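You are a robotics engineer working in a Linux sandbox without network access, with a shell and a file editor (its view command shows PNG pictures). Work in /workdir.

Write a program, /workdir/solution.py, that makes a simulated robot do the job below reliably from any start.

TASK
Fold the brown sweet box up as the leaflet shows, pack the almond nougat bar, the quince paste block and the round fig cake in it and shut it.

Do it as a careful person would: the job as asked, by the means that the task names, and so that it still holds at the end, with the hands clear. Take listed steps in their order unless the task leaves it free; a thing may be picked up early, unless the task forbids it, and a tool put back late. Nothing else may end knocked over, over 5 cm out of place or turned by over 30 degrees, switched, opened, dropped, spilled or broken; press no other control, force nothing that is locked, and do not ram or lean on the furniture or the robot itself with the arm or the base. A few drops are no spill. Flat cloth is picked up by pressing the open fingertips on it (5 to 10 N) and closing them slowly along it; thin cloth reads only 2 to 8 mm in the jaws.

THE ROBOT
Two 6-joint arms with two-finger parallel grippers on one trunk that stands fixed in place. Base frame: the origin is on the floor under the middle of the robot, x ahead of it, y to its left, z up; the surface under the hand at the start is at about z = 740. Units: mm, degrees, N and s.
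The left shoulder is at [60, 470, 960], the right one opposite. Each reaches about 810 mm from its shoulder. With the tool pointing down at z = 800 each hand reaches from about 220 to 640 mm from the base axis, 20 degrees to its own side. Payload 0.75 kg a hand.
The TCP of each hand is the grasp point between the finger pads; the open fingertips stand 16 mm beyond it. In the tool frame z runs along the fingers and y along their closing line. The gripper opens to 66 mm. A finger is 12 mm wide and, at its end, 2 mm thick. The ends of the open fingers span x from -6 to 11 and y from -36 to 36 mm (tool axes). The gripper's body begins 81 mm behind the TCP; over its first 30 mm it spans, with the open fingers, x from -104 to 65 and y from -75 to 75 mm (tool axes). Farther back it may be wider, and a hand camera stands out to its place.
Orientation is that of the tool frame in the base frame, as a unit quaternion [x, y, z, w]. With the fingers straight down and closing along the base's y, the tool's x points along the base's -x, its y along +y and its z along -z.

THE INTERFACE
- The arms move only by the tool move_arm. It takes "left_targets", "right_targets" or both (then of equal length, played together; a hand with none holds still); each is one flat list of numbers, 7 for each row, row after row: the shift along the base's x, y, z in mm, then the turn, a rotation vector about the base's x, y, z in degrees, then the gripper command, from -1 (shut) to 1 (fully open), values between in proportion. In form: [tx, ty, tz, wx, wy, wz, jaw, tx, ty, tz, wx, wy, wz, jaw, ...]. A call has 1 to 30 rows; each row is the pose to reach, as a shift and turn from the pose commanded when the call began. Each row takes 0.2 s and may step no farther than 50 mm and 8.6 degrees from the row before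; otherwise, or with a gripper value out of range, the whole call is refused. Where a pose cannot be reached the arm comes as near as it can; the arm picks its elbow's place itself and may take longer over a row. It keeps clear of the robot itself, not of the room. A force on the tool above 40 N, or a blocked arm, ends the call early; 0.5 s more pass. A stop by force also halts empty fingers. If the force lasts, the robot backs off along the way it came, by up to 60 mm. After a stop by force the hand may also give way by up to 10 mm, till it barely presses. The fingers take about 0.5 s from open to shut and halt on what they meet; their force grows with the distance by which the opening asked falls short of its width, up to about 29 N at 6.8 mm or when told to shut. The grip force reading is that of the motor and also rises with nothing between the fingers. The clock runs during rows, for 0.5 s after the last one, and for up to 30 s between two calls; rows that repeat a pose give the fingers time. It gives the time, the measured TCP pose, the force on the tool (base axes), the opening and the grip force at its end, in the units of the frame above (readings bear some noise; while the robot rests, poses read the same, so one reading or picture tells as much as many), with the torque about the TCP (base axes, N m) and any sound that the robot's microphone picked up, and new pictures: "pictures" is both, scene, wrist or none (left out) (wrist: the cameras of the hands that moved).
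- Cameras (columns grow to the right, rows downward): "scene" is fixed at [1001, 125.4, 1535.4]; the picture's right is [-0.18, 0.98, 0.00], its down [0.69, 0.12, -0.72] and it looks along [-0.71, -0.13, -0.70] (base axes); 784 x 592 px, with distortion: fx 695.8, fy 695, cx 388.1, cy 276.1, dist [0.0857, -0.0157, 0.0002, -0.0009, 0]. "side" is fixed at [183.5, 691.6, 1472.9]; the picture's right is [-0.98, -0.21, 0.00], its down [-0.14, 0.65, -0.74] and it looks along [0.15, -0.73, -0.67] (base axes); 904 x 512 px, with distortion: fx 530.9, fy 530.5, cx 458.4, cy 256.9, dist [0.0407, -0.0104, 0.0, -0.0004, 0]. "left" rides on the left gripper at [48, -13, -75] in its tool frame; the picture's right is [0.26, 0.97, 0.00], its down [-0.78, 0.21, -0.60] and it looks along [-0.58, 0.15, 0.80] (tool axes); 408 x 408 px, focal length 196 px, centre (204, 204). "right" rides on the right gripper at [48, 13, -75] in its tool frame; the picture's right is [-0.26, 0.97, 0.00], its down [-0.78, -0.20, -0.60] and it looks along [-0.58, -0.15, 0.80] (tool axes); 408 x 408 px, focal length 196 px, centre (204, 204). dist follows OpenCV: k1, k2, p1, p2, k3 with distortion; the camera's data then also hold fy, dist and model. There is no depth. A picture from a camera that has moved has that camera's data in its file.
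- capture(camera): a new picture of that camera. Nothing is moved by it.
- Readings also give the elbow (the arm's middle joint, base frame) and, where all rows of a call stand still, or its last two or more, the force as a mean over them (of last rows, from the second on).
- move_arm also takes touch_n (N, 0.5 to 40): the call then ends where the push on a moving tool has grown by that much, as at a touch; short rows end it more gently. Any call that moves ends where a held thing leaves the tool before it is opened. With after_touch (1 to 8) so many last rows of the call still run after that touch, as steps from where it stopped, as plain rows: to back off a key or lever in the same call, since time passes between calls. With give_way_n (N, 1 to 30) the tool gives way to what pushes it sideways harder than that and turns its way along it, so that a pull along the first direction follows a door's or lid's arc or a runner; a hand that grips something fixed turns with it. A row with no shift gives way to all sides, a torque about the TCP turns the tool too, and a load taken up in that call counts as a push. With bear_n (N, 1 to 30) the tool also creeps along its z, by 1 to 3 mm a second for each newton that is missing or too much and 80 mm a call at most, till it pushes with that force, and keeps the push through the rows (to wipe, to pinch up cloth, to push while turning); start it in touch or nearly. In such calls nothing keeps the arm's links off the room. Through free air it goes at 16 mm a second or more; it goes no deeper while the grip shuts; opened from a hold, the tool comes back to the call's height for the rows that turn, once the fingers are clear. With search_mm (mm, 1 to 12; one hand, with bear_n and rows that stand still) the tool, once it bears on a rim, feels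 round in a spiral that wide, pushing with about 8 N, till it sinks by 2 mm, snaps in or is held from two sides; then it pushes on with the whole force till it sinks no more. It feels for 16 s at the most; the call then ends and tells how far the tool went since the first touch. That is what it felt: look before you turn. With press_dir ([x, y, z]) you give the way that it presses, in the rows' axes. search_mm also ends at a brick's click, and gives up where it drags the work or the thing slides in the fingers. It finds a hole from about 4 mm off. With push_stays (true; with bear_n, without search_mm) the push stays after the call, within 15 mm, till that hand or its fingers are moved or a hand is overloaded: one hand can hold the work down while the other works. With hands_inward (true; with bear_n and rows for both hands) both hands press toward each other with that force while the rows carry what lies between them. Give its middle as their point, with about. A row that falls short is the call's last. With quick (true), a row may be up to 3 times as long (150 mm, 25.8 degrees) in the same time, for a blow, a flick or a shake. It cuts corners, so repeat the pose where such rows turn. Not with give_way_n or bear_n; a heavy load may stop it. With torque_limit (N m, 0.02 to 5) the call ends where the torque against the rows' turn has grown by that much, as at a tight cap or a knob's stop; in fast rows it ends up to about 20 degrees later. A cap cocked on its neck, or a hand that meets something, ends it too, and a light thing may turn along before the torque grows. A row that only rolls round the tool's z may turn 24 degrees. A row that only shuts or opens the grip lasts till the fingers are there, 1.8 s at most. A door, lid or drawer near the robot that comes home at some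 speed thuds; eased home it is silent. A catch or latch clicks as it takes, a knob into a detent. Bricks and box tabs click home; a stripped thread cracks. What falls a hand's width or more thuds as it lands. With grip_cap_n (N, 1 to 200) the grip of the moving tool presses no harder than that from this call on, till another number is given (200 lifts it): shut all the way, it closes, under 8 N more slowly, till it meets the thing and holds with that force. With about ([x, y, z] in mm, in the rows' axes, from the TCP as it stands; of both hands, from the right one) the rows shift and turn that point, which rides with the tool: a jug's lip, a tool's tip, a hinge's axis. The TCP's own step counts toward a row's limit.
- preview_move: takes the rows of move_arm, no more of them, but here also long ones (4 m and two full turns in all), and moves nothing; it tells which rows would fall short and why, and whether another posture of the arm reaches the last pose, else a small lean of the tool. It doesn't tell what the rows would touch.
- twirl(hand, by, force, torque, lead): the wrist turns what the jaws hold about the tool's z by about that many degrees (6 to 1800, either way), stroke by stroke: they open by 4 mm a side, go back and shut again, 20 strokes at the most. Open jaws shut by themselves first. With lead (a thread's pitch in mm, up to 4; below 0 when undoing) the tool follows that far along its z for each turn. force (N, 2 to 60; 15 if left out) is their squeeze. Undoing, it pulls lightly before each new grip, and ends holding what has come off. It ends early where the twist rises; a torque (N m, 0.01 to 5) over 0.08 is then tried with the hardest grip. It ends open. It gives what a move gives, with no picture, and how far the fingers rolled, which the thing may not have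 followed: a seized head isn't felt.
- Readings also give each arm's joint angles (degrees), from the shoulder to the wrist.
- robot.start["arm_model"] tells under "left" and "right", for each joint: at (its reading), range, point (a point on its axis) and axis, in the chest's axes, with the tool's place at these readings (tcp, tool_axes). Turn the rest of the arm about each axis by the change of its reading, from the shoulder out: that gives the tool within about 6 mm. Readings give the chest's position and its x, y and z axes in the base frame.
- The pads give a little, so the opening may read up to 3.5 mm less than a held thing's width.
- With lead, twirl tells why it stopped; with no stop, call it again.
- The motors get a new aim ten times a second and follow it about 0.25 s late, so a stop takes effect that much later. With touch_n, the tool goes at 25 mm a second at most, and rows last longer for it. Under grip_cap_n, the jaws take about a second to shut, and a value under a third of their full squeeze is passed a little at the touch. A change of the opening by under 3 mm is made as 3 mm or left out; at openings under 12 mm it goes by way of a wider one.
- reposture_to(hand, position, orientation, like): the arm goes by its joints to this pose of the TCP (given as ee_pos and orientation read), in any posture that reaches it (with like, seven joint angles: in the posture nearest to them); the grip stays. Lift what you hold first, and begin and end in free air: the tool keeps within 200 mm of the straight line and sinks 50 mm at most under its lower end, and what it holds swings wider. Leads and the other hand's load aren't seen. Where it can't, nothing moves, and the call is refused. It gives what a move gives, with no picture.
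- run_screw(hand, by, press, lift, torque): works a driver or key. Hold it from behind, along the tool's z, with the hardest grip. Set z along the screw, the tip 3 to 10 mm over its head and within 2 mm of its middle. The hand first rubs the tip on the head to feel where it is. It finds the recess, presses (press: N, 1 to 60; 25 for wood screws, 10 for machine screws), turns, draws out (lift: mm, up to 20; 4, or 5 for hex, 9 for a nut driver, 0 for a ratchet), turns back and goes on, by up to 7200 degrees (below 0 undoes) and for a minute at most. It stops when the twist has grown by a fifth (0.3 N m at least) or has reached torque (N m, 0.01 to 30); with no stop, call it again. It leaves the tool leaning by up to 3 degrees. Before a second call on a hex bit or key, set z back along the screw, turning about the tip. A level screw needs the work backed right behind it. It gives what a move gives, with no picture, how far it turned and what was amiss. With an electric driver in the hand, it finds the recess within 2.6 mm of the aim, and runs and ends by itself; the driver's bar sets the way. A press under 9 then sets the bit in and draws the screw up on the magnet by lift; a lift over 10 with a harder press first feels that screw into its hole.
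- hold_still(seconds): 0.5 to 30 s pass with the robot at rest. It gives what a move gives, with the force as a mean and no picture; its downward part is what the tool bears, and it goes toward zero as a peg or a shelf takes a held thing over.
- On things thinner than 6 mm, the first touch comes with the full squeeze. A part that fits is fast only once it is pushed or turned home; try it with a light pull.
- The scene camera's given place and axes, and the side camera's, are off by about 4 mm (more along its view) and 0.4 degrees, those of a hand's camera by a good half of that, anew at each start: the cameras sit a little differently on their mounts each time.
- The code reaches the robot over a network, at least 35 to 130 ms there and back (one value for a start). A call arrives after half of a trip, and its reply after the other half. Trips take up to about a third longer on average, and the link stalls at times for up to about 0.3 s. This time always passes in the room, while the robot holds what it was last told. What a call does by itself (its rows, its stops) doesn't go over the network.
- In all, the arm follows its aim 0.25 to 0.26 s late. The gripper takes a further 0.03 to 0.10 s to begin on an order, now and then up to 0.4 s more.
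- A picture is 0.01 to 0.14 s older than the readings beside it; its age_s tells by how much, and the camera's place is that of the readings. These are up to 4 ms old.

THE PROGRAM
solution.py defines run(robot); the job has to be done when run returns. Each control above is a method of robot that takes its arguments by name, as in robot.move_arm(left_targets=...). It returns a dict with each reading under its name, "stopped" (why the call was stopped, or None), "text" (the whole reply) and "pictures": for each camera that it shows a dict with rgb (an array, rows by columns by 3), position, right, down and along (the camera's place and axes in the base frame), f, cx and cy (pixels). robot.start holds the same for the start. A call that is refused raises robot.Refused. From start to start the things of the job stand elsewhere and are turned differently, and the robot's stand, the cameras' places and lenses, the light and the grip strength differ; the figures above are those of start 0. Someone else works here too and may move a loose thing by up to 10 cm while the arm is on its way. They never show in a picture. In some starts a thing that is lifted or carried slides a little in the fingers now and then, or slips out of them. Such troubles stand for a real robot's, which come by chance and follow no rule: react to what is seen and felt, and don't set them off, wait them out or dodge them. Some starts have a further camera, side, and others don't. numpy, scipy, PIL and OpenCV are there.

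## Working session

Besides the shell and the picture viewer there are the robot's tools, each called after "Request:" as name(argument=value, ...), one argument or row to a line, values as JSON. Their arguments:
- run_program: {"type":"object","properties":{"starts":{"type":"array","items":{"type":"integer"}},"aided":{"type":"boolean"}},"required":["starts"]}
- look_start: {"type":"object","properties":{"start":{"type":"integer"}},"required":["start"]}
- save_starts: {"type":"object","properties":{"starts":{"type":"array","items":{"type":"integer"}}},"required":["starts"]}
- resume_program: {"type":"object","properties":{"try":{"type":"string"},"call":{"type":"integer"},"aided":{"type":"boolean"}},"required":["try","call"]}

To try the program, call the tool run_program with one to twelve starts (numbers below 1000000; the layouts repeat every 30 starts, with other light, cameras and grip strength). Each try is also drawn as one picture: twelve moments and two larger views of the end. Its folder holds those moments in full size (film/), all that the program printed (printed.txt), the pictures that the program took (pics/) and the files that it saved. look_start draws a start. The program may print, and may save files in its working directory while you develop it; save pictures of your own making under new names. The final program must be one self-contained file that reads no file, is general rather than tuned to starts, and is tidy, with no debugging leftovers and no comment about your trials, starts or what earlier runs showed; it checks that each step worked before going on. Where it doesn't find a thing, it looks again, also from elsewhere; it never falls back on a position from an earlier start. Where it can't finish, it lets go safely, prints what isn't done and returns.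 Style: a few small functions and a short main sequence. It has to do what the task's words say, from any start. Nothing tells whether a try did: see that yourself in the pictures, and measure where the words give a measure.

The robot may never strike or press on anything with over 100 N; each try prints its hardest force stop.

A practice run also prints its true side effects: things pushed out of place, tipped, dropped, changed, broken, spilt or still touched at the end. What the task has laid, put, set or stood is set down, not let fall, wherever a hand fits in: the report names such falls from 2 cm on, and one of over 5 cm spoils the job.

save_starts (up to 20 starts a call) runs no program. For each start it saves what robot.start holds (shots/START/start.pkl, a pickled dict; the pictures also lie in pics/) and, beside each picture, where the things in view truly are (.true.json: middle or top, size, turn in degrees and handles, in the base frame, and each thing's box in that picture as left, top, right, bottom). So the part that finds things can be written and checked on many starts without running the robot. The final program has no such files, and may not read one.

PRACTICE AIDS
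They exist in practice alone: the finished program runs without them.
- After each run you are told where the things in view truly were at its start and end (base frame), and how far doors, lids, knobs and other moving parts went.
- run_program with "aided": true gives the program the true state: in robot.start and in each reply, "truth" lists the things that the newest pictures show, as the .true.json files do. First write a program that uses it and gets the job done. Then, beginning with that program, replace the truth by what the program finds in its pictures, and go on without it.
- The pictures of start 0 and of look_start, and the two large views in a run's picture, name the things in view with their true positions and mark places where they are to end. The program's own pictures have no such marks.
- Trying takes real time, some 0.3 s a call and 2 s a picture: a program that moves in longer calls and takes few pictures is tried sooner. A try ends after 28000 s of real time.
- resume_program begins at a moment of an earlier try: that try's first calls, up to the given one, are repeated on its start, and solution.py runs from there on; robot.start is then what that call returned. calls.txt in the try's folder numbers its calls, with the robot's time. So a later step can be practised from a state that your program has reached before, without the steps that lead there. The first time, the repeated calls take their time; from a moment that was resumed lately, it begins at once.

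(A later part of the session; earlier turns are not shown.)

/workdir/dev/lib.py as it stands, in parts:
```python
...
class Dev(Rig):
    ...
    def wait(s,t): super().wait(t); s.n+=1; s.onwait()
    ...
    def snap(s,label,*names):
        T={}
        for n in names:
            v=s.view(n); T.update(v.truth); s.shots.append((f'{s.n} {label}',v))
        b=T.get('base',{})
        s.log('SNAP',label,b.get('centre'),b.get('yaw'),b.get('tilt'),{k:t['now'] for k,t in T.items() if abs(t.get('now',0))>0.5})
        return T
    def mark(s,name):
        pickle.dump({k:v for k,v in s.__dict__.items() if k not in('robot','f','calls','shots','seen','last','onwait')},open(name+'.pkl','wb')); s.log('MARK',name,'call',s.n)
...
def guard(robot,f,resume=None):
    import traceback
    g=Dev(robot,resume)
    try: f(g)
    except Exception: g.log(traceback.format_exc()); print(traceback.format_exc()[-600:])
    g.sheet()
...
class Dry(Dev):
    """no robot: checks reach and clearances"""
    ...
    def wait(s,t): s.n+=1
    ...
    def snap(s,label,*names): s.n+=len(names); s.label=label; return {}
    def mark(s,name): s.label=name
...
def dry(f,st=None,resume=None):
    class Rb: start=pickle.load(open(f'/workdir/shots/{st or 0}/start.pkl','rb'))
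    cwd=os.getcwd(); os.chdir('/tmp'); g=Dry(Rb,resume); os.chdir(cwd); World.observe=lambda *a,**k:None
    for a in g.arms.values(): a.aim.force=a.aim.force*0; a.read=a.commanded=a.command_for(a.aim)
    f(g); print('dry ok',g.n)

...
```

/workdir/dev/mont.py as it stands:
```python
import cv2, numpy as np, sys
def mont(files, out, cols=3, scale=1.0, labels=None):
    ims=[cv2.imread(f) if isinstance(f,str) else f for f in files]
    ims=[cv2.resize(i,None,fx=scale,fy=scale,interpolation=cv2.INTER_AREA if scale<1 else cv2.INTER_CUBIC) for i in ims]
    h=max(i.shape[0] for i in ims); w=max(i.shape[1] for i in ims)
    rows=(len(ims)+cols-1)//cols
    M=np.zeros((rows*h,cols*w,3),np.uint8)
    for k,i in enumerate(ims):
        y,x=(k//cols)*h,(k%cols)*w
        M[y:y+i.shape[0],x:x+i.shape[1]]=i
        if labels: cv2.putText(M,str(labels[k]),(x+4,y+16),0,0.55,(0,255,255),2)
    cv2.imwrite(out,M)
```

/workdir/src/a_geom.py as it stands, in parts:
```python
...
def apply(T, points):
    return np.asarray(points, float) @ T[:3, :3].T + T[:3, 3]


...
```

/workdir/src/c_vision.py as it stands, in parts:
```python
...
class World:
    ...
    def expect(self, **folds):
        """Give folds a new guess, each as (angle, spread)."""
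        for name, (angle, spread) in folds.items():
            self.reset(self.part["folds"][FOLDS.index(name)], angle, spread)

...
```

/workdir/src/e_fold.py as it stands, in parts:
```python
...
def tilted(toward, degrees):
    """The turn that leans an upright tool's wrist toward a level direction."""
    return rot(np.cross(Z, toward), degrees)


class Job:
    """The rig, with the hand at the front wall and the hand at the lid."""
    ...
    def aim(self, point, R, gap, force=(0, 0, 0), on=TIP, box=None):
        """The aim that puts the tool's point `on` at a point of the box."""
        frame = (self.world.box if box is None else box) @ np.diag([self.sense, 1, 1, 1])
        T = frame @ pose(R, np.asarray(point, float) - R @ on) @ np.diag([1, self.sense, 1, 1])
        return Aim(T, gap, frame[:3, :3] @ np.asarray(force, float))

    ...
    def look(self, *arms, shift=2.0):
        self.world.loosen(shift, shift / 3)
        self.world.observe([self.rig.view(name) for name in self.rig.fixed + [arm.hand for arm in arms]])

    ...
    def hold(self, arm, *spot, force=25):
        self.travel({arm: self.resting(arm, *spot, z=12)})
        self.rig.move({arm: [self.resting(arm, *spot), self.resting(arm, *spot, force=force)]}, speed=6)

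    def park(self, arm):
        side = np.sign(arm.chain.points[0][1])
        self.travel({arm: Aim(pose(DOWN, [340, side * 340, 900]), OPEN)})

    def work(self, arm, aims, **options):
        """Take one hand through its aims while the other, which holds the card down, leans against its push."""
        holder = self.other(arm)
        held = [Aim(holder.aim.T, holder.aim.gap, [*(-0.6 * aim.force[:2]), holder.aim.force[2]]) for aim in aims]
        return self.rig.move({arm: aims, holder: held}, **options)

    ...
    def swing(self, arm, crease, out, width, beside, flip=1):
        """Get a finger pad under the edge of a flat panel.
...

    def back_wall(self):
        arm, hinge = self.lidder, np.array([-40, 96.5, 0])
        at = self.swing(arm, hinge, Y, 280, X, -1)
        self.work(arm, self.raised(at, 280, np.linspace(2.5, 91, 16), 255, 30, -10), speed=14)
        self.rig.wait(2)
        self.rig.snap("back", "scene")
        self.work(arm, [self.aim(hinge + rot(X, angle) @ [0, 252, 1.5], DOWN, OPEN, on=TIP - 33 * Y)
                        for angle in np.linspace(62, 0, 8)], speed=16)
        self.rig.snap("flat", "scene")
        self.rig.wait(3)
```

```bash
cd /workdir; cat dev/lib.py; cat dev/ev.sh dev/last.sh dev/show.py; cat solution.py
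```

```text
import glob,os
for _f in sorted(glob.glob('/workdir/src/[a-y]_*.py')): exec(compile(open(_f).read(),_f,'exec'))
import pickle,json,time
from mont import mont
np.set_printoptions(suppress=True,precision=1,linewidth=170)
def draw(view,camera,frames,sc=1,col=(0,0,255),marks=True,lines=True):
    c=view.picture
    im=cv2.resize(c['rgb'][:,:,::-1],None,fx=sc,fy=sc,interpolation=cv2.INTER_CUBIC)
    if lines:
      for n,(_,_,_,poly) in PANELS.items():
        P=np.c_[poly,np.zeros(len(poly))]
        for a,b in zip(P,np.roll(P,-1,0)):
            W=apply(frames[n],np.linspace(a,b,12)); W=W[(W-camera[:3,3])@camera[:3,2]>10]
            if len(W)>1:
                uv=np.clip((project(c,camera,W)+.5)*sc-.5,-5000,5000)
                cv2.polylines(im,[(uv*16).astype(np.int32)],False,col,1,cv2.LINE_AA,4)
    if marks and hasattr(view,'tally'):
        m,ok,uv,wh=view.tally[:4]
        for o,u in zip(ok,uv): cv2.circle(im,tuple(((u+.5)*sc).astype(int).tolist()),1,(255,0,0) if o else (0,255,255),-1)
    return im
def truthd(things):
    mp={'brown sweet box':'base','back wall':'back','front wall':'front','wall top':'top','inner wall':'inner','lid':'lid','lid flap':'flap','left side':'sideL','right side':'sideR','left lid wing':'wingL','right lid wing':'wingR','left back ear':'earBL','right back ear':'earBR','left front ear':'earFL','right front ear':'earFR'}
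    return {mp.get(t['name'].replace('brown sweet box ',''),t['name']):t for t in things}
def start_truth(i):
    T={}
    for c in ['scene','side','left','right']: T.update(truthd(json.load(open(f'/workdir/shots/{i%30}/pics/000_{c}.true.json'))['things']))
    return T
def true_box(i):
    T=start_truth(i); loc={'back':(0,123),'lid':(0,241),'flap':(0,354.6),'inner':(0,-182.6),'base':(0,0),'front':(0,-123),'top':(0,-153),'sideL':(-118,0),'sideR':(118,0),'wingL':(-107.8,244.7),'wingR':(107.8,244.7),'earBL':(-118,122.5),'earBR':(118,122.5),'earFL':(-118,-122.5)}
    a=np.array([complex(*v) for k,v in loc.items() if k in T]); b=np.array([complex(*T[k]['centre'][:2]) for k in loc if k in T])
    r=((b-b.mean())*np.conj(a-a.mean())).sum(); r/=abs(r); o=b.mean()-r*a.mean()
    return np.array([o.real,o.imag,741.5,0,0,np.degrees(np.angle(r))])
class Dev(Rig):
    def __init__(s,robot,resume=None):
        if resume:
            s.__dict__.update(pickle.load(open(resume,'rb'))); s.robot=robot
            for a in s.arms.values(): a.strained=getattr(a,'strained',a.planned)
        else: super().__init__(robot); s.n=0
        s.f=open('log.txt','w',buffering=1); s.t0=time.time(); s.calls=[]; s.shots=[]; s.seen={}; s.last={}; s.time=0
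        s.L,s.R=s.arms['left'],s.arms['right']
    def log(s,*a): print(f'[{s.n} t={s.time} w={time.time()-s.t0:.0f}]',*a,file=s.f)
    def send(s,rows,**o):
        r=super().send(rows,**o); s.n+=1; s.time=r['time_s']
        for a in rows:
            s.calls.append((a.hand,[x[0] for x in rows[a]],a.q,a.planned,a.read,np.r_[a.force,r[a.hand+'_ft_torque']]))
            s.log(' ',a.hand[0],len(rows[a]),'tip',apply(inv(s.world.box)@a.true,TIP),'miss',step_between(inv(s.world.box)@a.aim.T@pose(p=TIP),inv(s.world.box)@a.true@pose(p=TIP))[:3],'w',a.width,r[a.hand+'_finger_force'],'F',a.force,r['stopped'] or '',[l for l in r['text'].split('\n') if 'sound' in l.lower() or 'reach' in l or 'heard' in l] or '')
        return r
    def wait(s,t): super().wait(t); s.n+=1; s.onwait()
    def onwait(s): pass
    def reposture(s,a,T): super().reposture(a,T); s.n+=1
    def view(s,name):
        r=s.robot.capture(camera=name); s.n+=1
        v=View(name,r['pictures'][name],s.arms[name].q if name in HANDS else None); v.truth=truthd(r.get('truth') or []); v.n=s.n
        v.state=(s.world.x.copy(),s.world.cov.copy(),{h:(a.true,a.width) for h,a in s.arms.items()})
        s.seen.update(v.truth); s.last[name]=v
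        pickle.dump((v.name,v.picture,v.q,v.truth,v.state),open(f'v{s.n:04d}_{name}.pkl','wb'))
        return v
    def snap(s,label,*names):
        T={}
        for n in names:
            v=s.view(n); T.update(v.truth); s.shots.append((f'{s.n} {label}',v))
        b=T.get('base',{})
        s.log('SNAP',label,b.get('centre'),b.get('yaw'),b.get('tilt'),{k:t['now'] for k,t in T.items() if abs(t.get('now',0))>0.5})
        return T
    def mark(s,name):
        pickle.dump({k:v for k,v in s.__dict__.items() if k not in('robot','f','calls','shots','seen','last','onwait')},open(name+'.pkl','wb')); s.log('MARK',name,'call',s.n)
    def sheet(s,cols=4):
        ims=[]
        for l,v in s.shots:
            im=v.picture['rgb'][:,:,::-1]
            if v.q is None:
                c=project(v.picture,v.read,apply(s.world.box,[0,40,20])); d=np.linalg.norm(v.read[:3,3]-s.world.box[:3,3]); k=408/(560*v.picture['f']/d)
                im=cv2.warpAffine(im,np.array([[k,0,204-k*c[0]],[0,k,204-k*c[1]]]),(408,408),flags=cv2.INTER_CUBIC)
            ims.append(im.copy())
        if ims: mont(ims,'sheet.png',cols,1,[l for l,v in s.shots])
        pickle.dump(s.calls,open('calls.pkl','wb'))
def guard(robot,f,resume=None):
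    import traceback
    g=Dev(robot,resume)
    try: f(g)
    except Exception: g.log(traceback.format_exc()); print(traceback.format_exc()[-600:])
    g.sheet()
def calibrate0(g,st):
    w=g.world; w.reset(w.part['box'],true_box(st),[3,3,.3,.05,.05,1])
    w.observe([View(n,g.robot.start['pictures'][n]) for n in g.fixed])
    P=[([340,150,900],25,10,20),([380,110,840],15,-15,100),([300,130,830],35,15,60),([340,90,850],30,-10,0)]
    for a,sg in((g.L,1),(g.R,-1)): g.reposture(a,pose(DOWN,[330,sg*330,980]))
    for a,sg in((g.L,1),(g.R,-1)):
        for p,t,u,v in P:
            g.go(a,pose(rot(X,-sg*t)@rot(Y,u)@rot(Z,-sg*v)@DOWN,np.array(p)*[1,sg,1]),speed=35,rest=1); w.observe([g.view(a.hand)])
        g.go(a,pose(DOWN,[330,sg*280,900]),speed=35)
    g.log('box',w['box'],'err',w['box']-true_box(st),[(h,w[h+' joints'],w[h]) for h in HANDS])
def _boxpts(x,y,z,n=3):
    return np.array(np.meshgrid(np.linspace(*x,n),np.linspace(*y,n),np.linspace(*z,n))).reshape(3,-1).T
def gripper_pts(gap,hand='right',n=10):
    F=[]
    for s in(1,-1):
        for z in np.r_[np.linspace(17,-42,2*n),-50,-60,-75]:
            k=min(17-z,59)/59; x0,x1=-4-28*k,8+19*k
            if z<-55: x0,x1=-27,18
            for x in np.linspace(x0,x1,5):
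                for y in(gap/2+2*k,gap/2+2+27*k): F.append((x,s*y,z))
    s=1 if hand=='right' else -1
    body=np.r_[_boxpts((-36,22),(-76,76),(-103,-76),6),_boxpts((-110,-55),(-22,22),(-135,-90),4),_boxpts((40,60),(s*3,s*23),(-92,-70)),_boxpts((-35,30),(-35,35),(-230,-103),5)]
    return np.array(F),body
def clearances(g,Ts):
    from scipy.spatial import cKDTree
    P={h:[apply(T,p) for p in gripper_pts(gap,h)] for h,(T,gap) in Ts.items()}; out={}
    for h,(F,Bd) in P.items():
        A=np.r_[F,Bd]; out[h[0]+'plat']=np.hypot(np.maximum(A[:,0]-185,0),np.maximum(np.maximum(A[:,2]-833,785-A[:,2]),0)).min(); out[h[0]+'table']=Bd[:,2].min()-740
    out['hands']=cKDTree(np.vstack(P['left'])).query(np.vstack(P['right']))[0].min()
    return out
class Dry(Dev):
    """no robot: checks reach and clearances"""
    def send(s,rows,**o):
        worst={}; tt={}
        for k in range(len(list(rows.values())[0])):
            for a,r in rows.items():
                q=a.chain.ik(r[k][0],a.q); j=step_between(a.commanded,r[k][0]); assert np.linalg.norm(j[:3])<50 and np.linalg.norm(j[3:])<8.6,j; a.q=q; a.commanded=a.read=r[k][0]; a.width=r[k][1]
                worst[a.hand[0]+'lim']=min(worst.get(a.hand[0]+'lim',99),a.chain.margin(q)); worst[a.hand[0]+'q5']=min(worst.get(a.hand[0]+'q5',99),abs(q[4]),abs(q[4]+s.world[a.hand+' joints'][4]))
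            for h,a in s.arms.items():
                for key,d in touches(s.world.frames,a.true,a.width,h).items(): tt[h[0]+key]=min(tt.get(h[0]+key,99),round(d))
            for n,v in clearances(s,{h:(a.true,a.width) for h,a in s.arms.items()}).items(): worst[n]=min(worst.get(n,999),v)
        s.n+=1; bad={n:round(float(v)) for n,v in worst.items() if v<{'lim':5,'q5':12,'plat':30,'table':10,'ands':20}[n[1:]]}
        bad.update({k:v for k,v in tt.items() if k[1]=='B' or s.verbose})
        if bad: print('dry',s.n,s.label,[(a.hand[0],apply(inv(s.world.box)@a.true,TIP).round().tolist()) for a in rows],bad)
        return {'stopped':None}
    label=''; verbose=False
    def wait(s,t): s.n+=1
    def move(s,paths,**o): return super().move({a:[Aim(x.T,x.gap) for x in p] for a,p in paths.items()},**o)
    def reposture(s,a,T): a.q=a.chain.ik(T,a.q); a.read=T; a.restart(T); s.n+=1
    def view(s,name): s.n+=1; return None
    def snap(s,label,*names): s.n+=len(names); s.label=label; return {}
    def mark(s,name): s.label=name
    def log(s,*a): pass
def dry(f,st=None,resume=None):
    class Rb: start=pickle.load(open(f'/workdir/shots/{st or 0}/start.pkl','rb'))
    cwd=os.getcwd(); os.chdir('/tmp'); g=Dry(Rb,resume); os.chdir(cwd); World.observe=lambda *a,**k:None
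    for a in g.arms.values(): a.aim.force=a.aim.force*0; a.read=a.commanded=a.command_for(a.aim)
    f(g); print('dry ok',g.n)

def _grid(poly):
    P=np.array(poly); G=np.array(np.meshgrid(np.linspace(P[:,0].min()+.1,P[:,0].max()-.1,int(np.ptp(P[:,0])/5)+2),np.linspace(P[:,1].min()+.1,P[:,1].max()-.1,int(np.ptp(P[:,1])/5)+2))).reshape(2,-1).T
    G=G[in_polygon(poly,G)]; return np.c_[G,0*G[:,0]]
GRID={n:_grid(p[3]) for n,p in PANELS.items()}
def gripper_dist(P,gap,hand):
    x,y,z=P.T; k=np.clip(17-z,0,59)/59; ya=np.abs(y)-gap/2
    out=lambda *d:np.where(np.max(d,0)>0,np.linalg.norm(np.maximum(d,0),axis=0),np.max(d,0))
    fin=out(np.maximum(-4-28*k-x,x-8-19*k)*.92,np.maximum(-ya,(ya-2-27*k)*.9),np.maximum(z-17,-76-z))
    bx=lambda a,b,c:out(np.maximum(a[0]-x,x-a[1]),np.maximum(b[0]-y,y-b[1]),np.maximum(c[0]-z,z-c[1]))
    s=13 if hand=='right' else -13
    return fin,np.min([bx((-36,22),(-76,76),(-103,-76)),bx((-110,-55),(-22,22),(-135,-88)),bx((40,60),(s-10,s+10),(-92,-70)),bx((-35,30),(-35,35),(-230,-103))],0)
def touches(frames,T,gap,hand):
    o={}
    for n in NAMES:
        f,b=gripper_dist(apply(inv(T)@frames[n],GRID[n]),gap,hand)
        if f.min()<3: o['f:'+n]=f.min()-1.5
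        if b.min()<7: o['B:'+n]=b.min()-1.5
    return o
LOC={'back':(0,123),'lid':(0,241),'flap':(0,354.6),'inner':(0,-182.6),'base':(0,0),'front':(0,-123),'top':(0,-153),'sideL':(-118,0),'sideR':(118,0),'wingL':(-107.8,244.7),'wingR':(107.8,244.7),'earBL':(-118,122.5),'earBR':(118,122.5),'earFL':(-118,-122.5),'earFR':(118,-122.5)}
def box_from_truth(T):
    ang={k:t['now'] for k,t in T.items() if 'now' in t and k in FOLDS}; F=panel_frames(np.eye(4),ang)
    def known(k): return k=='base' or (k in ang and known(PANELS[k][0]))
    K=[k for k in LOC if k in T and known(k)]
    if len(K)<2: return None
    a=np.array([complex(*apply(F[k],[*LOC[k],0])[:2]) for k in K]); b=np.array([complex(*T[k]['centre'][:2]) for k in K])
    r=((b-b.mean())*np.conj(a-a.mean())).sum(); r/=abs(r); o=b.mean()-r*a.mean()
    return np.array([o.real,o.imag,np.degrees(np.angle(r))])
_look=Job.look
def _devlook(s,*a,**k):
    g=s.rig; g.seen={}; r=_look(s,*a,**k); T=g.seen
    if isinstance(g,Dry): return r
    b=box_from_truth(T) if T else None; e=s.world['box'][[0,1,5]]
    g.log('LOOK box',e,'err',None if b is None else (e-b+180)%360-180,' '.join(f"{k}={v:.0f}/{T[k]['now'] if k in T else '?'}" for k,v in s.world.angles.items() if abs(v)>1 or abs(T.get(k,{}).get('now',0))>1))
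    return r
Job.look=_devlook
def search_hold(j,holder,step,xs,ys,tilts=(10,20,28,35,42),top=6):
    from scipy.spatial import cKDTree
    g=j.rig; wk=j.other(holder); rec=[]; send=g.send
    def rs(rows,**o):
        for T,gap in rows.get(wk,[]):
            q=wk.chain.ik(T,wk.q); wk.q=q; wk.read=wk.commanded=T; rec.append(apply(pose(p=-7*Z)@wk.true,np.vstack(gripper_pts(gap,wk.hand,3))))
        return {'stopped':None}
    g.send=rs; fr=j.world.frames; step(); g.send=send; tree=cKDTree(np.vstack(rec[len(rec)//4:])); out=[]
    for x in xs:
      for y in ys:
        for t in tilts:
          for az in range(0,360,15):
            d=rot(Z,az)@X
            if d[1]*np.sign(holder.chain.points[0][1])<.3: continue
            for fl in(1,-1):
                a=j.aim([x,y,1.5],tilted(d,t)@facing(-Z,fl*np.cross(d,Z)),50,on=TIP+5.5*fl*X)
                P=apply(a.T,np.vstack(gripper_pts(50,holder.hand,3))); c=tree.query(P)[0].min()
                if c<15: continue
                pc=99
                for n in NAMES:
                    if abs(fr[n][2,2])<.9: pc=min(pc,*[v.min() for v in gripper_dist(apply(inv(a.T)@fr[n],GRID[n]),50,holder.hand)])
                if pc<6 or P[:,2].min()<738: continue
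                q=None
                for q6 in(0,120,-120):
                    q0=holder.q.copy(); q0[3:]=0,50,q6; q=holder.solve(a.T,q0)
                    if q is not None: break
                if q is None or holder.chain.margin(q)<9 or abs(q[4])<18: continue
                out.append((round(c),round(pc),x,y,t,az,fl,round(holder.chain.margin(q))))
    for o in sorted(out,reverse=True)[:top]: print('hands,panel,x,y,tilt,az,flip,margin',o)
#!/bin/bash
bash /workdir/dev/last.sh "LOOK|SNAP|MARK|RES|Error|Fail|reach|sound|stop|click${1:+|$1}" ${2:-240} | sed "s/'//g; s/\.0,/,/g; s/\(earF.\|front\|top\|inner\|side.\)\(: \|=\)[-0-9.\/?]*,\? \?//g"
#!/bin/bash
cd /workdir; d=$(ls -d runs/* | tail -1); echo $d; grep -E "${1:-.}" $d/log.txt | cut -c1-${2:-190}
import sys; sys.path.insert(0,'/workdir/dev')
from lib import *
# usage: show.py run cols [crop x0,y0,x1,y1|-] scale n...
run=sys.argv[1]; run=sorted(glob.glob('/workdir/runs/*'))[-1] if run=='-' else glob.glob(f'/workdir/runs/{run}*')[0]
cols=int(sys.argv[2]); crop=sys.argv[3]; sc=float(sys.argv[4]); ims=[];lab=[]
for n in sys.argv[5:]:
    f=glob.glob(f'{run}/v{int(n):04d}_*.pkl')[0]; name,pic,q,T,st=pickle.load(open(f,'rb')); im=pic['rgb'][:,:,::-1]
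    if q is None:
        b=st[0][:3]; cam=camera_pose(pic); c=project(pic,cam,b+[0,0,20]); k=408/(460*pic['f']/np.linalg.norm(cam[:3,3]-b))
        im=cv2.warpAffine(im,np.array([[k,0,204-k*c[0]],[0,k,204-k*c[1]]]),(408,408),flags=cv2.INTER_CUBIC)
    if crop!='-': x0,y0,x1,y1=map(int,crop.split(',')); im=im[y0:y1,x0:x1]
    ims.append(cv2.resize(im,None,fx=sc,fy=sc,interpolation=cv2.INTER_CUBIC)); lab.append(n)
mont(ims,'/workdir/m1.png',cols,1,lab)
import sys; sys.path.insert(0,'/workdir/dev')
from lib import *
def main(g):
    j=Job(g); F,H=j.fronter,j.lidder
    g.world.expect(front=(90,.5),top=(85,3),inner=(95,3),sideR=(90,.3),sideL=(90,.3),earFR=(90,.1),earFL=(90,.1))
    j.look(F); j.park(H)
    j.slide(370,-150,0,{F:(0,-35,20),H:(0,250,10)}); g.mark('slid')
    j.hold(F,0,-20,20)
    j.back_wall()
    j.hold(F,-20,185); g.snap('held','scene'); j.look(H); g.mark('back')
    j.crease(H,'wingR',[87,280,0],X,44.5,Y,165,-1,25); j.look(H); g.mark('wingR')
    j.slide(430,-260,0,{F:(0,170),H:(0,330,20)})
    j.hold(F,20,190); j.look(H); g.mark('slid2')
    j.crease(H,'wingL',[-87,280,0],-X,44.5,Y,165,-1,22,18); j.look(H); g.mark('wingL')
    j.crease(H,'flap',[0,332.5,0],Y,44,-X,108,1,32,8); j.look(H); g.mark('flap')
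    j.park(H); j.park(F)
    g.snap('end','scene','side'); g.mark('lid')
P='/workdir/runs/028_start19/inner.pkl'
def run(robot): guard(robot,main,P)
if __name__=='__main__': Dry.verbose=True; dry(main,19,P)
```

View /workdir/start0/pics/000_scene.png

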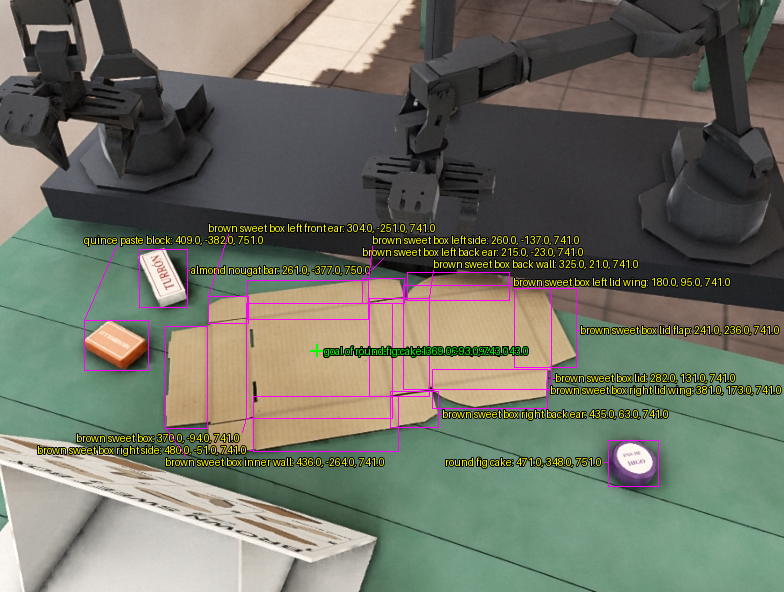

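View /workdir/m1.png

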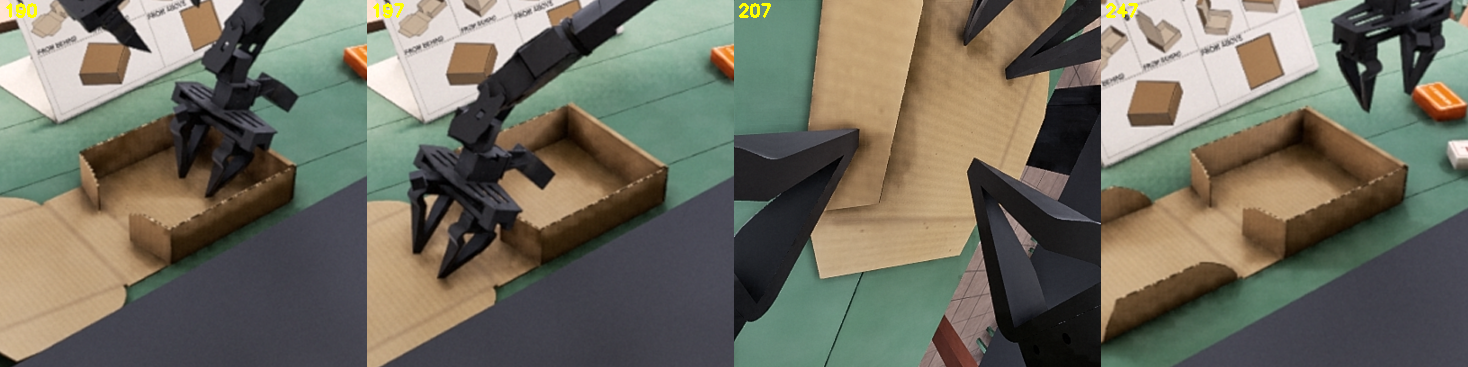

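```bash
cd /workdir
python - <<'E'
import re
s=open('src/e_fold.py').read()
i=s.index('    def back_wall(self):')
s=s[:i]+'''    def back_wall(self):
        """Scoop the lid up between the fingers, stand the back wall up by it, and lay it down again."""
        arm, hinge = self.lidder, 96.5 * Y

        def at(angle, radius, lean, gap, finger=1):
            return self.aim(hinge + rot(X, angle) @ [0, radius, -finger * CARD / 2], tilted(Y, lean) @ DOWN, gap,
                            on=TIP + finger * gap / 2 * Y)

        pad = self.swing(arm, hinge, Y, 280, -X)
        self.rig.snap("walked", arm.hand)
        self.work(arm, [pad(0, 277, 9, -2, 32, 16), pad(0, 270, 4, -1, 48, 4), at(2, 250, 50, OPEN)], speed=4)
        self.rig.snap("scooped", arm.hand)
        self.work(arm, [at(20, 240, 50, OPEN), at(40, 225, 46, 40), at(45, 212, 42, 20)], speed=16)
        self.rig.snap("in", arm.hand, "scene")
        self.work(arm, [at(angle, 214, 93 - angle, 3) for angle in np.linspace(50, 90, 5)], speed=12)
        self.rig.wait(2)
        self.rig.snap("back", arm.hand, "scene")
        self.work(arm, [at(angle, 214, 90 - angle, 3) for angle in np.linspace(80, 40, 5)], speed=16)
        self.rig.snap("half", "scene")
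        self.work(arm, [at(35, 228, 45, OPEN, -1), at(20, 228, 20, OPEN, -1), at(0.5, 228, -3, OPEN, -1)], speed=16)
        self.rig.snap("flat", "scene")
        self.rig.wait(3)
'''
open('src/e_fold.py','w').write(s)
E
cat > solution.py <<'E'
import sys; sys.path.insert(0,'/workdir/dev')
from lib import *
def main(g):
    j=Job(g); F,H=j.fronter,j.lidder
    j.hold(F,0,-20,20)
    j.back_wall(); g.snap('waited','scene')
    j.park(H); g.snap('free','scene'); g.mark('back')
    j.park(F)
    g.snap('end','scene')
P='/workdir/runs/029_start19/slid.pkl'
def run(robot): guard(robot,main,P)
if __name__=='__main__': Dry.verbose=True; dry(main,19,P)
E
python solution.py
```

```text
dry 186  [('l', [12.0, 338.0, 14.0]), ('r', [2.0, -11.0, 7.0])] {'lq5': 10, 'lf:flap': 0}Traceback (most recent call last):
  File "/workdir/solution.py", line 12, in <module>
    if __name__=='__main__': Dry.verbose=True; dry(main,19,P)
                                               ~~~^^^^^^^^^^^
  File "/workdir/dev/lib.py", line 140, in dry
    f(g); print('dry ok',g.n)
    ~^^^
  File "/workdir/solution.py", line 6, in main
    j.back_wall(); g.snap('waited','scene')
    ~~~~~~~~~~~^^
  File "/workdir/src/e_fold.py", line 196, in back_wall
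    self.work(arm, [pad(0, 277, 9, -2, 32, 16), pad(0, 270, 4, -1, 48, 4), at(2, 250, 50, OPEN)], speed=4)
    ~~~~~~~~~^^^^^^^^^^^^^^^^^^^^^^^^^^^^^^^^^^^^^^^^^^^^^^^^^^^^^^^^^^^^^^^^^^^^^^^^^^^^^^^^^^^^^^^^^^^^^
  File "/workdir/src/e_fold.py", line 66, in work
    return self.rig.move({arm: aims, holder: held}, **options)
           ~~~~~~~~~~~~~^^^^^^^^^^^^^^^^^^^^^^^^^^^^^^^^^^^^^^
  File "/workdir/dev/lib.py", line 130, in move
    def move(s,paths,**o): return super().move({a:[Aim(x.T,x.gap) for x in p] for a,p in paths.items()},**o)
                                  ~~~~~~~~~~~~^^^^^^^^^^^^^^^^^^^^^^^^^^^^^^^^^^^^^^^^^^^^^^^^^^^^^^^^^^^^^^
  File "/workdir/src/d_motion.py", line 95, in move
    rows[arm] += [(arm.command_for(step), step.gap) for step in steps]
                   ~~~~~~~~~~~~~~~^^^^^^
  File "/workdir/src/d_motion.py", line 67, in command_for
    raise Failed(f"the {self.hand} hand cannot reach {aim.T[:3, 3].round()}")
lib.Failed: the left hand cannot reach [373. 195. 769.]
```

```bash
cd /workdir && python - <<'E'
s=open('dev/lib.py').read()
s=s.replace("        if bad: print('dry',s.n,s.label,[(a.hand[0],apply(inv(s.world.box)@a.true,TIP).round().tolist()) for a in rows],bad)",
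"        a=list(rows)[0]\n        if bad or s.verbose>1: print('dry',s.n,s.label,a.hand[0],apply(inv(s.world.box)@a.true,TIP).round(),'q',a.q.round(),bad)")
s=s.replace("    f(g); print('dry ok',g.n)","    try: f(g); print('dry ok',g.n)\n    except Failed as e: print('FAILED',e,[a.planned.round() for a in g.arms.values()])")
open('dev/lib.py','w').write(s)
E
sed -i 's/Dry.verbose=True/Dry.verbose=2/' solution.py; python solution.py
```

```text
dry 183  r [ -0. -12.  16.] q [ 35.  29. 112.  35.  34.  95.] {}
dry 184  r [  2. -11.   7.] q [ 35.  31. 111.  36.  33.  93.] {}
dry 185  l [  2. 352.  17.] q [ 37.  30. 106.  11.  44.  18.] {}
dry 186  l [ 12. 338.  14.] q [ 50.  26. 125. -84.  17. 139.] {'lq5': 10, 'lf:flap': 0}
FAILED the left hand cannot reach [373. 195. 769.] [array([  46.,   25.,  127., -100.,   10.,  152.]), array([ 35.,  31., 112.,  36.,  33.,  94.])]
```

```bash
cd /workdir && sed -i 's/pad = self.swing(arm, hinge, Y, 280, -X)/pad = self.swing(arm, hinge, Y, 280, X, -1)/' src/e_fold.py; python solution.py
```

```text
dry 183  r [ -0. -12.  16.] q [ 35.  29. 112.  35.  34.  95.] {}
dry 184  r [  2. -11.   7.] q [ 35.  31. 111.  36.  33.  93.] {}
dry 185  l [  4. 352.  17.] q [ 40.  27. 112.   3.  33.  50.] {}
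dry 186  l [ -5. 340.  14.] q [32. 44. 86. 23. 72. 10.] {'lf:flap': 0}
dry 188 walked l [  3. 321.  44.] q [ 24.  30. 123.  90.  45. -56.] {'lf:flap': 0}
dry 190 scooped l [  4. 234. 165.] q [ 38.  17. 106.  54.  40.   0.] {}
FAILED the left hand cannot reach [373. -39. 970.] [array([56., 48., 33.,  5., 91., 57.]), array([ 35.,  31., 112.,  36.,  33.,  94.])]
```

```bash
cd /workdir && cat > solution.py <<'E'
import sys; sys.path.insert(0,'/workdir/dev')
from lib import *
def main(g):
    j=Job(g); F,H=j.fronter,j.lidder
    g.world.expect(front=(90,.5),top=(85,3),inner=(95,3),sideR=(90,.3),sideL=(90,.3),earFR=(90,.1),earFL=(90,.1))
    j.look(F); g.go(H,H.aim.T,rest=1); j.park(H)
    j.hold(F,0,-20,20); j.look(H); g.mark('held')
    j.back_wall(); g.snap('waited','scene')
    j.park(H); g.snap('free','scene'); g.mark('back')
    g.go(F,F.aim.T,rest=1); j.park(F)
    g.snap('end','scene')
P='/workdir/runs/028_start19/inner.pkl'
def run(robot): guard(robot,main,P)
if __name__=='__main__': Dry.verbose=2; dry(main,19,P)
E
python solution.py; ls runs | tail -3
```

```text
dry 176  l [ 18. 126.  22.] q [ 45.  33. 100.  -1.  32.   0.] {}
dry 177  l [-42. 344. 149.] q [ 25.  -2. 124.  -0.  58.  25.] {}
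dry 178  r [ -1. -11.  19.] q [ 48.  45.  78.  21.  45. 122.] {}
dry 179  r [ 1. -9. 11.] q [ 48.  47.  78.  22.  44. 121.] {}
dry 183 held l [  3. 353.  16.] q [ 17.  20. 127.   9.  27.  22.] {}
dry 184 held l [ -3. 342.  13.] q [ 13.  37. 100.  16.  70.  -5.] {'lf:flap': -1}
dry 186 walked l [  4. 323.  41.] q [ -3.  29. 127.  70.  55. -62.] {'lf:flap': -3}
dry 188 scooped l [  6. 236. 167.] q [ 16.   7. 120.  54.  52. -19.] {}
dry 191 in l [  1.  92. 224.] q [49. 27. 67.  1. 83. 49.] {}
dry 195 back l [  1. 261. 140.] q [  8.  12. 126.  66.  56. -37.] {}
dry 197 half l [  6. 353.   9.] q [ 22.  24. 121.  -6.  36.  27.] {}
dry 201 waited l [-43. 341. 149.] q [ 25.  -2. 124.  -0.  58.  25.] {}
dry 203 back r [ 1. -9. 11.] q [ 48.  47.  78.  22.  44. 121.] {}
dry 204 back r [ -57. -337.  150.] q [ 24.  -1. 122.   1.  60.  23.] {}
dry ok 205
027_start19
028_start19
029_start19
```

Request:
resume_program(
  try="028_start19",
  call=172,
  aided=true,
)

```text
start 19: the program ran to its end; ended at 408 s after 33 calls; force stops 0; side effects: none; picture: runs/030_start19/film.png
truly, at the start (base frame, mm): brown sweet box middle [404.0, -196.0, 741.0], turned -3.0 degrees; almond nougat bar middle [308.0, -535.0, 750.0], turned -124.0 degrees; brown sweet box inside top [404.0, -194.0, 743.0], turned -3.0 degrees; quince paste block middle [447.0, -585.0, 751.0], turned -19.0 degrees; round fig cake middle [399.0, 275.0, 751.0], turned 48.0 degrees; brown sweet box left lid wing middle [307.0, 54.0, 741.0], turned to 0.0 degrees (shut 90.0, open 0.0); brown sweet box left back ear middle [292.0, -68.0, 741.0], turned to 0.0 degrees (shut 90.0, open 0.0); brown sweet box lid middle [415.0, 45.0, 741.0], turned to 0.0 degrees (shut 90.0, open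 0.0); brown sweet box back wall middle [409.0, -72.0, 741.0], turned to -0.0 degrees (shut 90.0, open 0.0); brown sweet box left side middle [286.0, -190.0, 741.0], turned to 0.0 degrees (shut 90.0, open 0.0); brown sweet box lid flap middle [420.0, 159.0, 741.0], turned to 0.0 degrees (shut 90.0, open 0.0); brown sweet box right lid wing middle [523.0, 44.0, 741.0], turned to 0.0 degrees (shut 90.0, open 0.0); brown sweet box right back ear middle [527.0, -79.0, 741.0], turned to 0.0 degrees (shut 90.0, open 0.0); brown sweet box inner wall middle [395.0, -378.0, 741.0], turned to -0.0 degrees (shut 90.0, open 0.0); brown sweet box wall top middle [396.0, -349.0, 741.0], turned to -0.0 degrees (shut 90.0, open 0.0); brown sweet box front wall middle [398.0, -319.0, 741.0], turned to -0.0 degrees (shut 90.0, open 0.0)
truly, at the end (base frame, mm): brown sweet box middle [385.0, -2.0, 741.0], turned 1.0 degrees; almond nougat bar middle [308.0, -535.0, 750.0], turned -124.0 degrees; brown sweet box inside top [385.0, 0.0, 743.0], turned 1.0 degrees; quince paste block middle [447.0, -585.0, 751.0], turned -19.0 degrees; round fig cake middle [414.0, 405.0, 751.0], turned 67.0 degrees; brown sweet box lid flap middle [378.0, 352.0, 759.0], turned to -1.3 degrees (shut 90.0, open 0.0); brown sweet box lid middle [380.0, 239.0, 750.0], turned to 4.1 degrees (shut 90.0, open 0.0); brown sweet box left lid wing middle [272.0, 241.0, 750.0], turned to 0.1 degrees (shut 90.0, open 0.0); brown sweet box right lid wing middle [488.0, 245.0, 750.0], turned to 0.1 degrees (shut 90.0, open 0.0); brown sweet box wall top middle [386.0, -95.0, 795.0], turned to 76.3 degrees (shut 90.0, open 0.0); brown sweet box back wall middle [382.0, 122.0, 742.0], turned to 0.8 degrees (shut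 90.0, open 0.0); brown sweet box left back ear middle [319.0, 97.0, 769.0], turned to 76.4 degrees (shut 90.0, open 0.0); brown sweet box front wall middle [386.0, -98.0, 768.0], turned to 89.7 degrees (shut 90.0, open 0.0); brown sweet box inner wall middle [386.0, -91.0, 770.0], turned to 102.7 degrees (shut 90.0, open 0.0); brown sweet box right back ear middle [446.0, 99.0, 769.0], turned to 77.6 degrees (shut 90.0, open 0.0); brown sweet box left side middle [292.0, -3.0, 768.0], turned to 88.4 degrees (shut 90.0, open 0.0)
truly, parts that move: brown sweet box left lid wing turns from 90 (shut) to 0 (open) degrees: 0 at the start, 0 to 0.1 on the way, 0.1 at the end; brown sweet box left back ear turns from 90 (shut) to 0 (open) degrees: 0 at the start, 0 to 84.5 on the way, 76.4 at the end; brown sweet box lid turns from 90 (shut) to 0 (open) degrees: 0 at the start, 0 to 62.4 on the way, 4.1 at the end; brown sweet box back wall turns from 90 (shut) to 0 (open) degrees: -0 at the start, -0 to 40 on the way, 0.8 at the end; brown sweet box left side turns from 90 (shut) to 0 (open) degrees: 0 at the start, 0 to 89.9 on the way, 88.4 at the end; brown sweet box lid flap turns from 90 (shut) to 0 (open) degrees: 0 at the start, -7.1 to 1.4 on the way, -1.3 at the end; brown sweet box right lid wing turns from 90 (shut) to 0 (open) degrees: 0 at the start, 0 to 0.1 on the way, 0.1 at the end; brown sweet box right back ear turns from 90 (shut) to 0 (open) degrees: 0 at the start, 0 to 84.5 on the way, 77.6 at the end
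```

```bash
cd /workdir && bash dev/last.sh "SNAP|LOOK|MARK|  l |Error" 230 | sed "s/'//g; s/\.0,/,/g; s/\(earF.\|front\|side.\)\(: \|=\)[-0-9.\/?]*,\? \?//g"
```

```text
runs/030_start19
[175 t=0 w=3] LOOK box [387.3  -2.3   1.1] err [ 3.6 -0.4 -0. ] top=85/80.9 inner=95/98.2 earBR=75/77.5 earBL=71/76.3
[176 t=355.8 w=5]   l 5 tip [  8.8 135.3   3.4] miss [-0.5 -0.3  0.7] w 49.0 0.1 F [-0.6 -0.1 -2.2]  
[177 t=359.2 w=7]   l 14 tip [-43.4 344.8 143. ] miss [-0.3  1.5  0.7] w 66.1 0.2 F [ 3.1 -1.1 -1. ]  
[182 t=365.9 w=15] LOOK box [388.4  -1.4   1.4] err [ 4.2 -0.3  0.2] top=85/80.9 inner=95/98.2 earBR=75/77.5 earBL=71/76.3
[182 t=365.9 w=15] MARK held call 182
[183 t=368.6 w=18]   l 7 tip [  0.9 353.   15.8] miss [-0.1  0.9  1.6] w 65.7 0.1 F [-1.5 -0.9  7. ]  
[184 t=373.0 w=25]   l 19 tip [ -9.7 343.8  13.4] miss [-1.1 -0.9  4.8] w 66.1 0.1 F [-8.5 10.  15.2]  
[185 t=373.0 w=25] SNAP walked [384, -1, 741.0] 1.0 0 {flap: 0.6, inner: 98.2, top: 80.9, lid: 2, earBL: 76.3, earBR: 77.5, back: 0.7}
[186 t=377.1 w=32]   l 17 tip [  1.3 326.1  34.5] miss [1.3 0.9 1.9] w 65.7 0.1 F [0.8 1.4 1.9]  
[187 t=377.1 w=32] SNAP scooped [385, -1, 741.0] 1.0 0 {flap: 0.6, inner: 98.2, top: 80.9, lid: 3.5, earBL: 76.3, earBR: 77.5}
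[188 t=380.3 w=37]   l 12 tip [  2.9 240.9 155.1] miss [ 2.9  0.9 -0.4] w 20.5 1.0 F [ 0.6  1.9 -1.4]  
[190 t=380.3 w=38] SNAP in [385, -1, 741.0] 1.0 0 {flap: 1.4, inner: 98.2, top: 80.9, lid: 39.9, earBL: 76.6, earBR: 77.9}
[191 t=385.1 w=46]   l 17 tip [  1.4  99.  205.1] miss [ 1.4  2.4 -8.9] w 4.2 9.9 F [-1.5  4.  -3.2]  
[194 t=385.1 w=51] SNAP back [384, -2, 741.0] 1.0 0 {flap: -7.1, inner: 102.7, top: 76.3, lid: 62, earBL: 84.5, earBR: 84.5, back: 40.0}
[195 t=391.6 w=58]   l 15 tip [  2.6 263.6 138.2] miss [2.6 3.2 0.7] w 3.8 5.5 F [-0.2  3.7  3.1]  
[196 t=391.6 w=58] SNAP half [385, -2, 741.0] 1.0 0 {flap: -2.8, inner: 102.7, top: 76.3, lid: 43.4, earBL: 76.4, earBR: 77.7}
[197 t=395.1 w=63]   l 14 tip [ -0.4 356.3   5.4] miss [-0.4 -1.1  0.2] w 66.1 0.1 F [-2.1  1.3  1.7]  
[198 t=395.1 w=64] SNAP flat [385, -2, 741.0] 1.0 0 {flap: -1.3, inner: 102.7, top: 76.3, lid: 0.7, earBL: 76.4, earBR: 77.7}
[200 t=395.1 w=69] SNAP waited [385, -2, 741.0] 1.0 0 {flap: -1.3, inner: 102.7, top: 76.3, lid: 0.7, earBL: 76.4, earBR: 77.7}
[201 t=401.2 w=72]   l 8 tip [-40.2 342.1 143. ] miss [ 2.1 -0.5  0.8] w 66.1 0.0 F [ 3.7 -0.8 -0.6]  
[202 t=401.2 w=72] SNAP free [385, -2, 741.0] 1.0 0 {inner: 102.7, top: 76.3, earBL: 76.4, earBR: 77.7, flap: -1.3, back: 0.8, lid: 4.0}
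[202 t=401.2 w=72] MARK back call 202
[205 t=408.0 w=78] SNAP end [385, -2, 741.0] 1.0 0 {flap: -1.3, lid: 4.1, top: 76.3, back: 0.8, earBL: 76.4, inner: 102.7, earBR: 77.6, }
```

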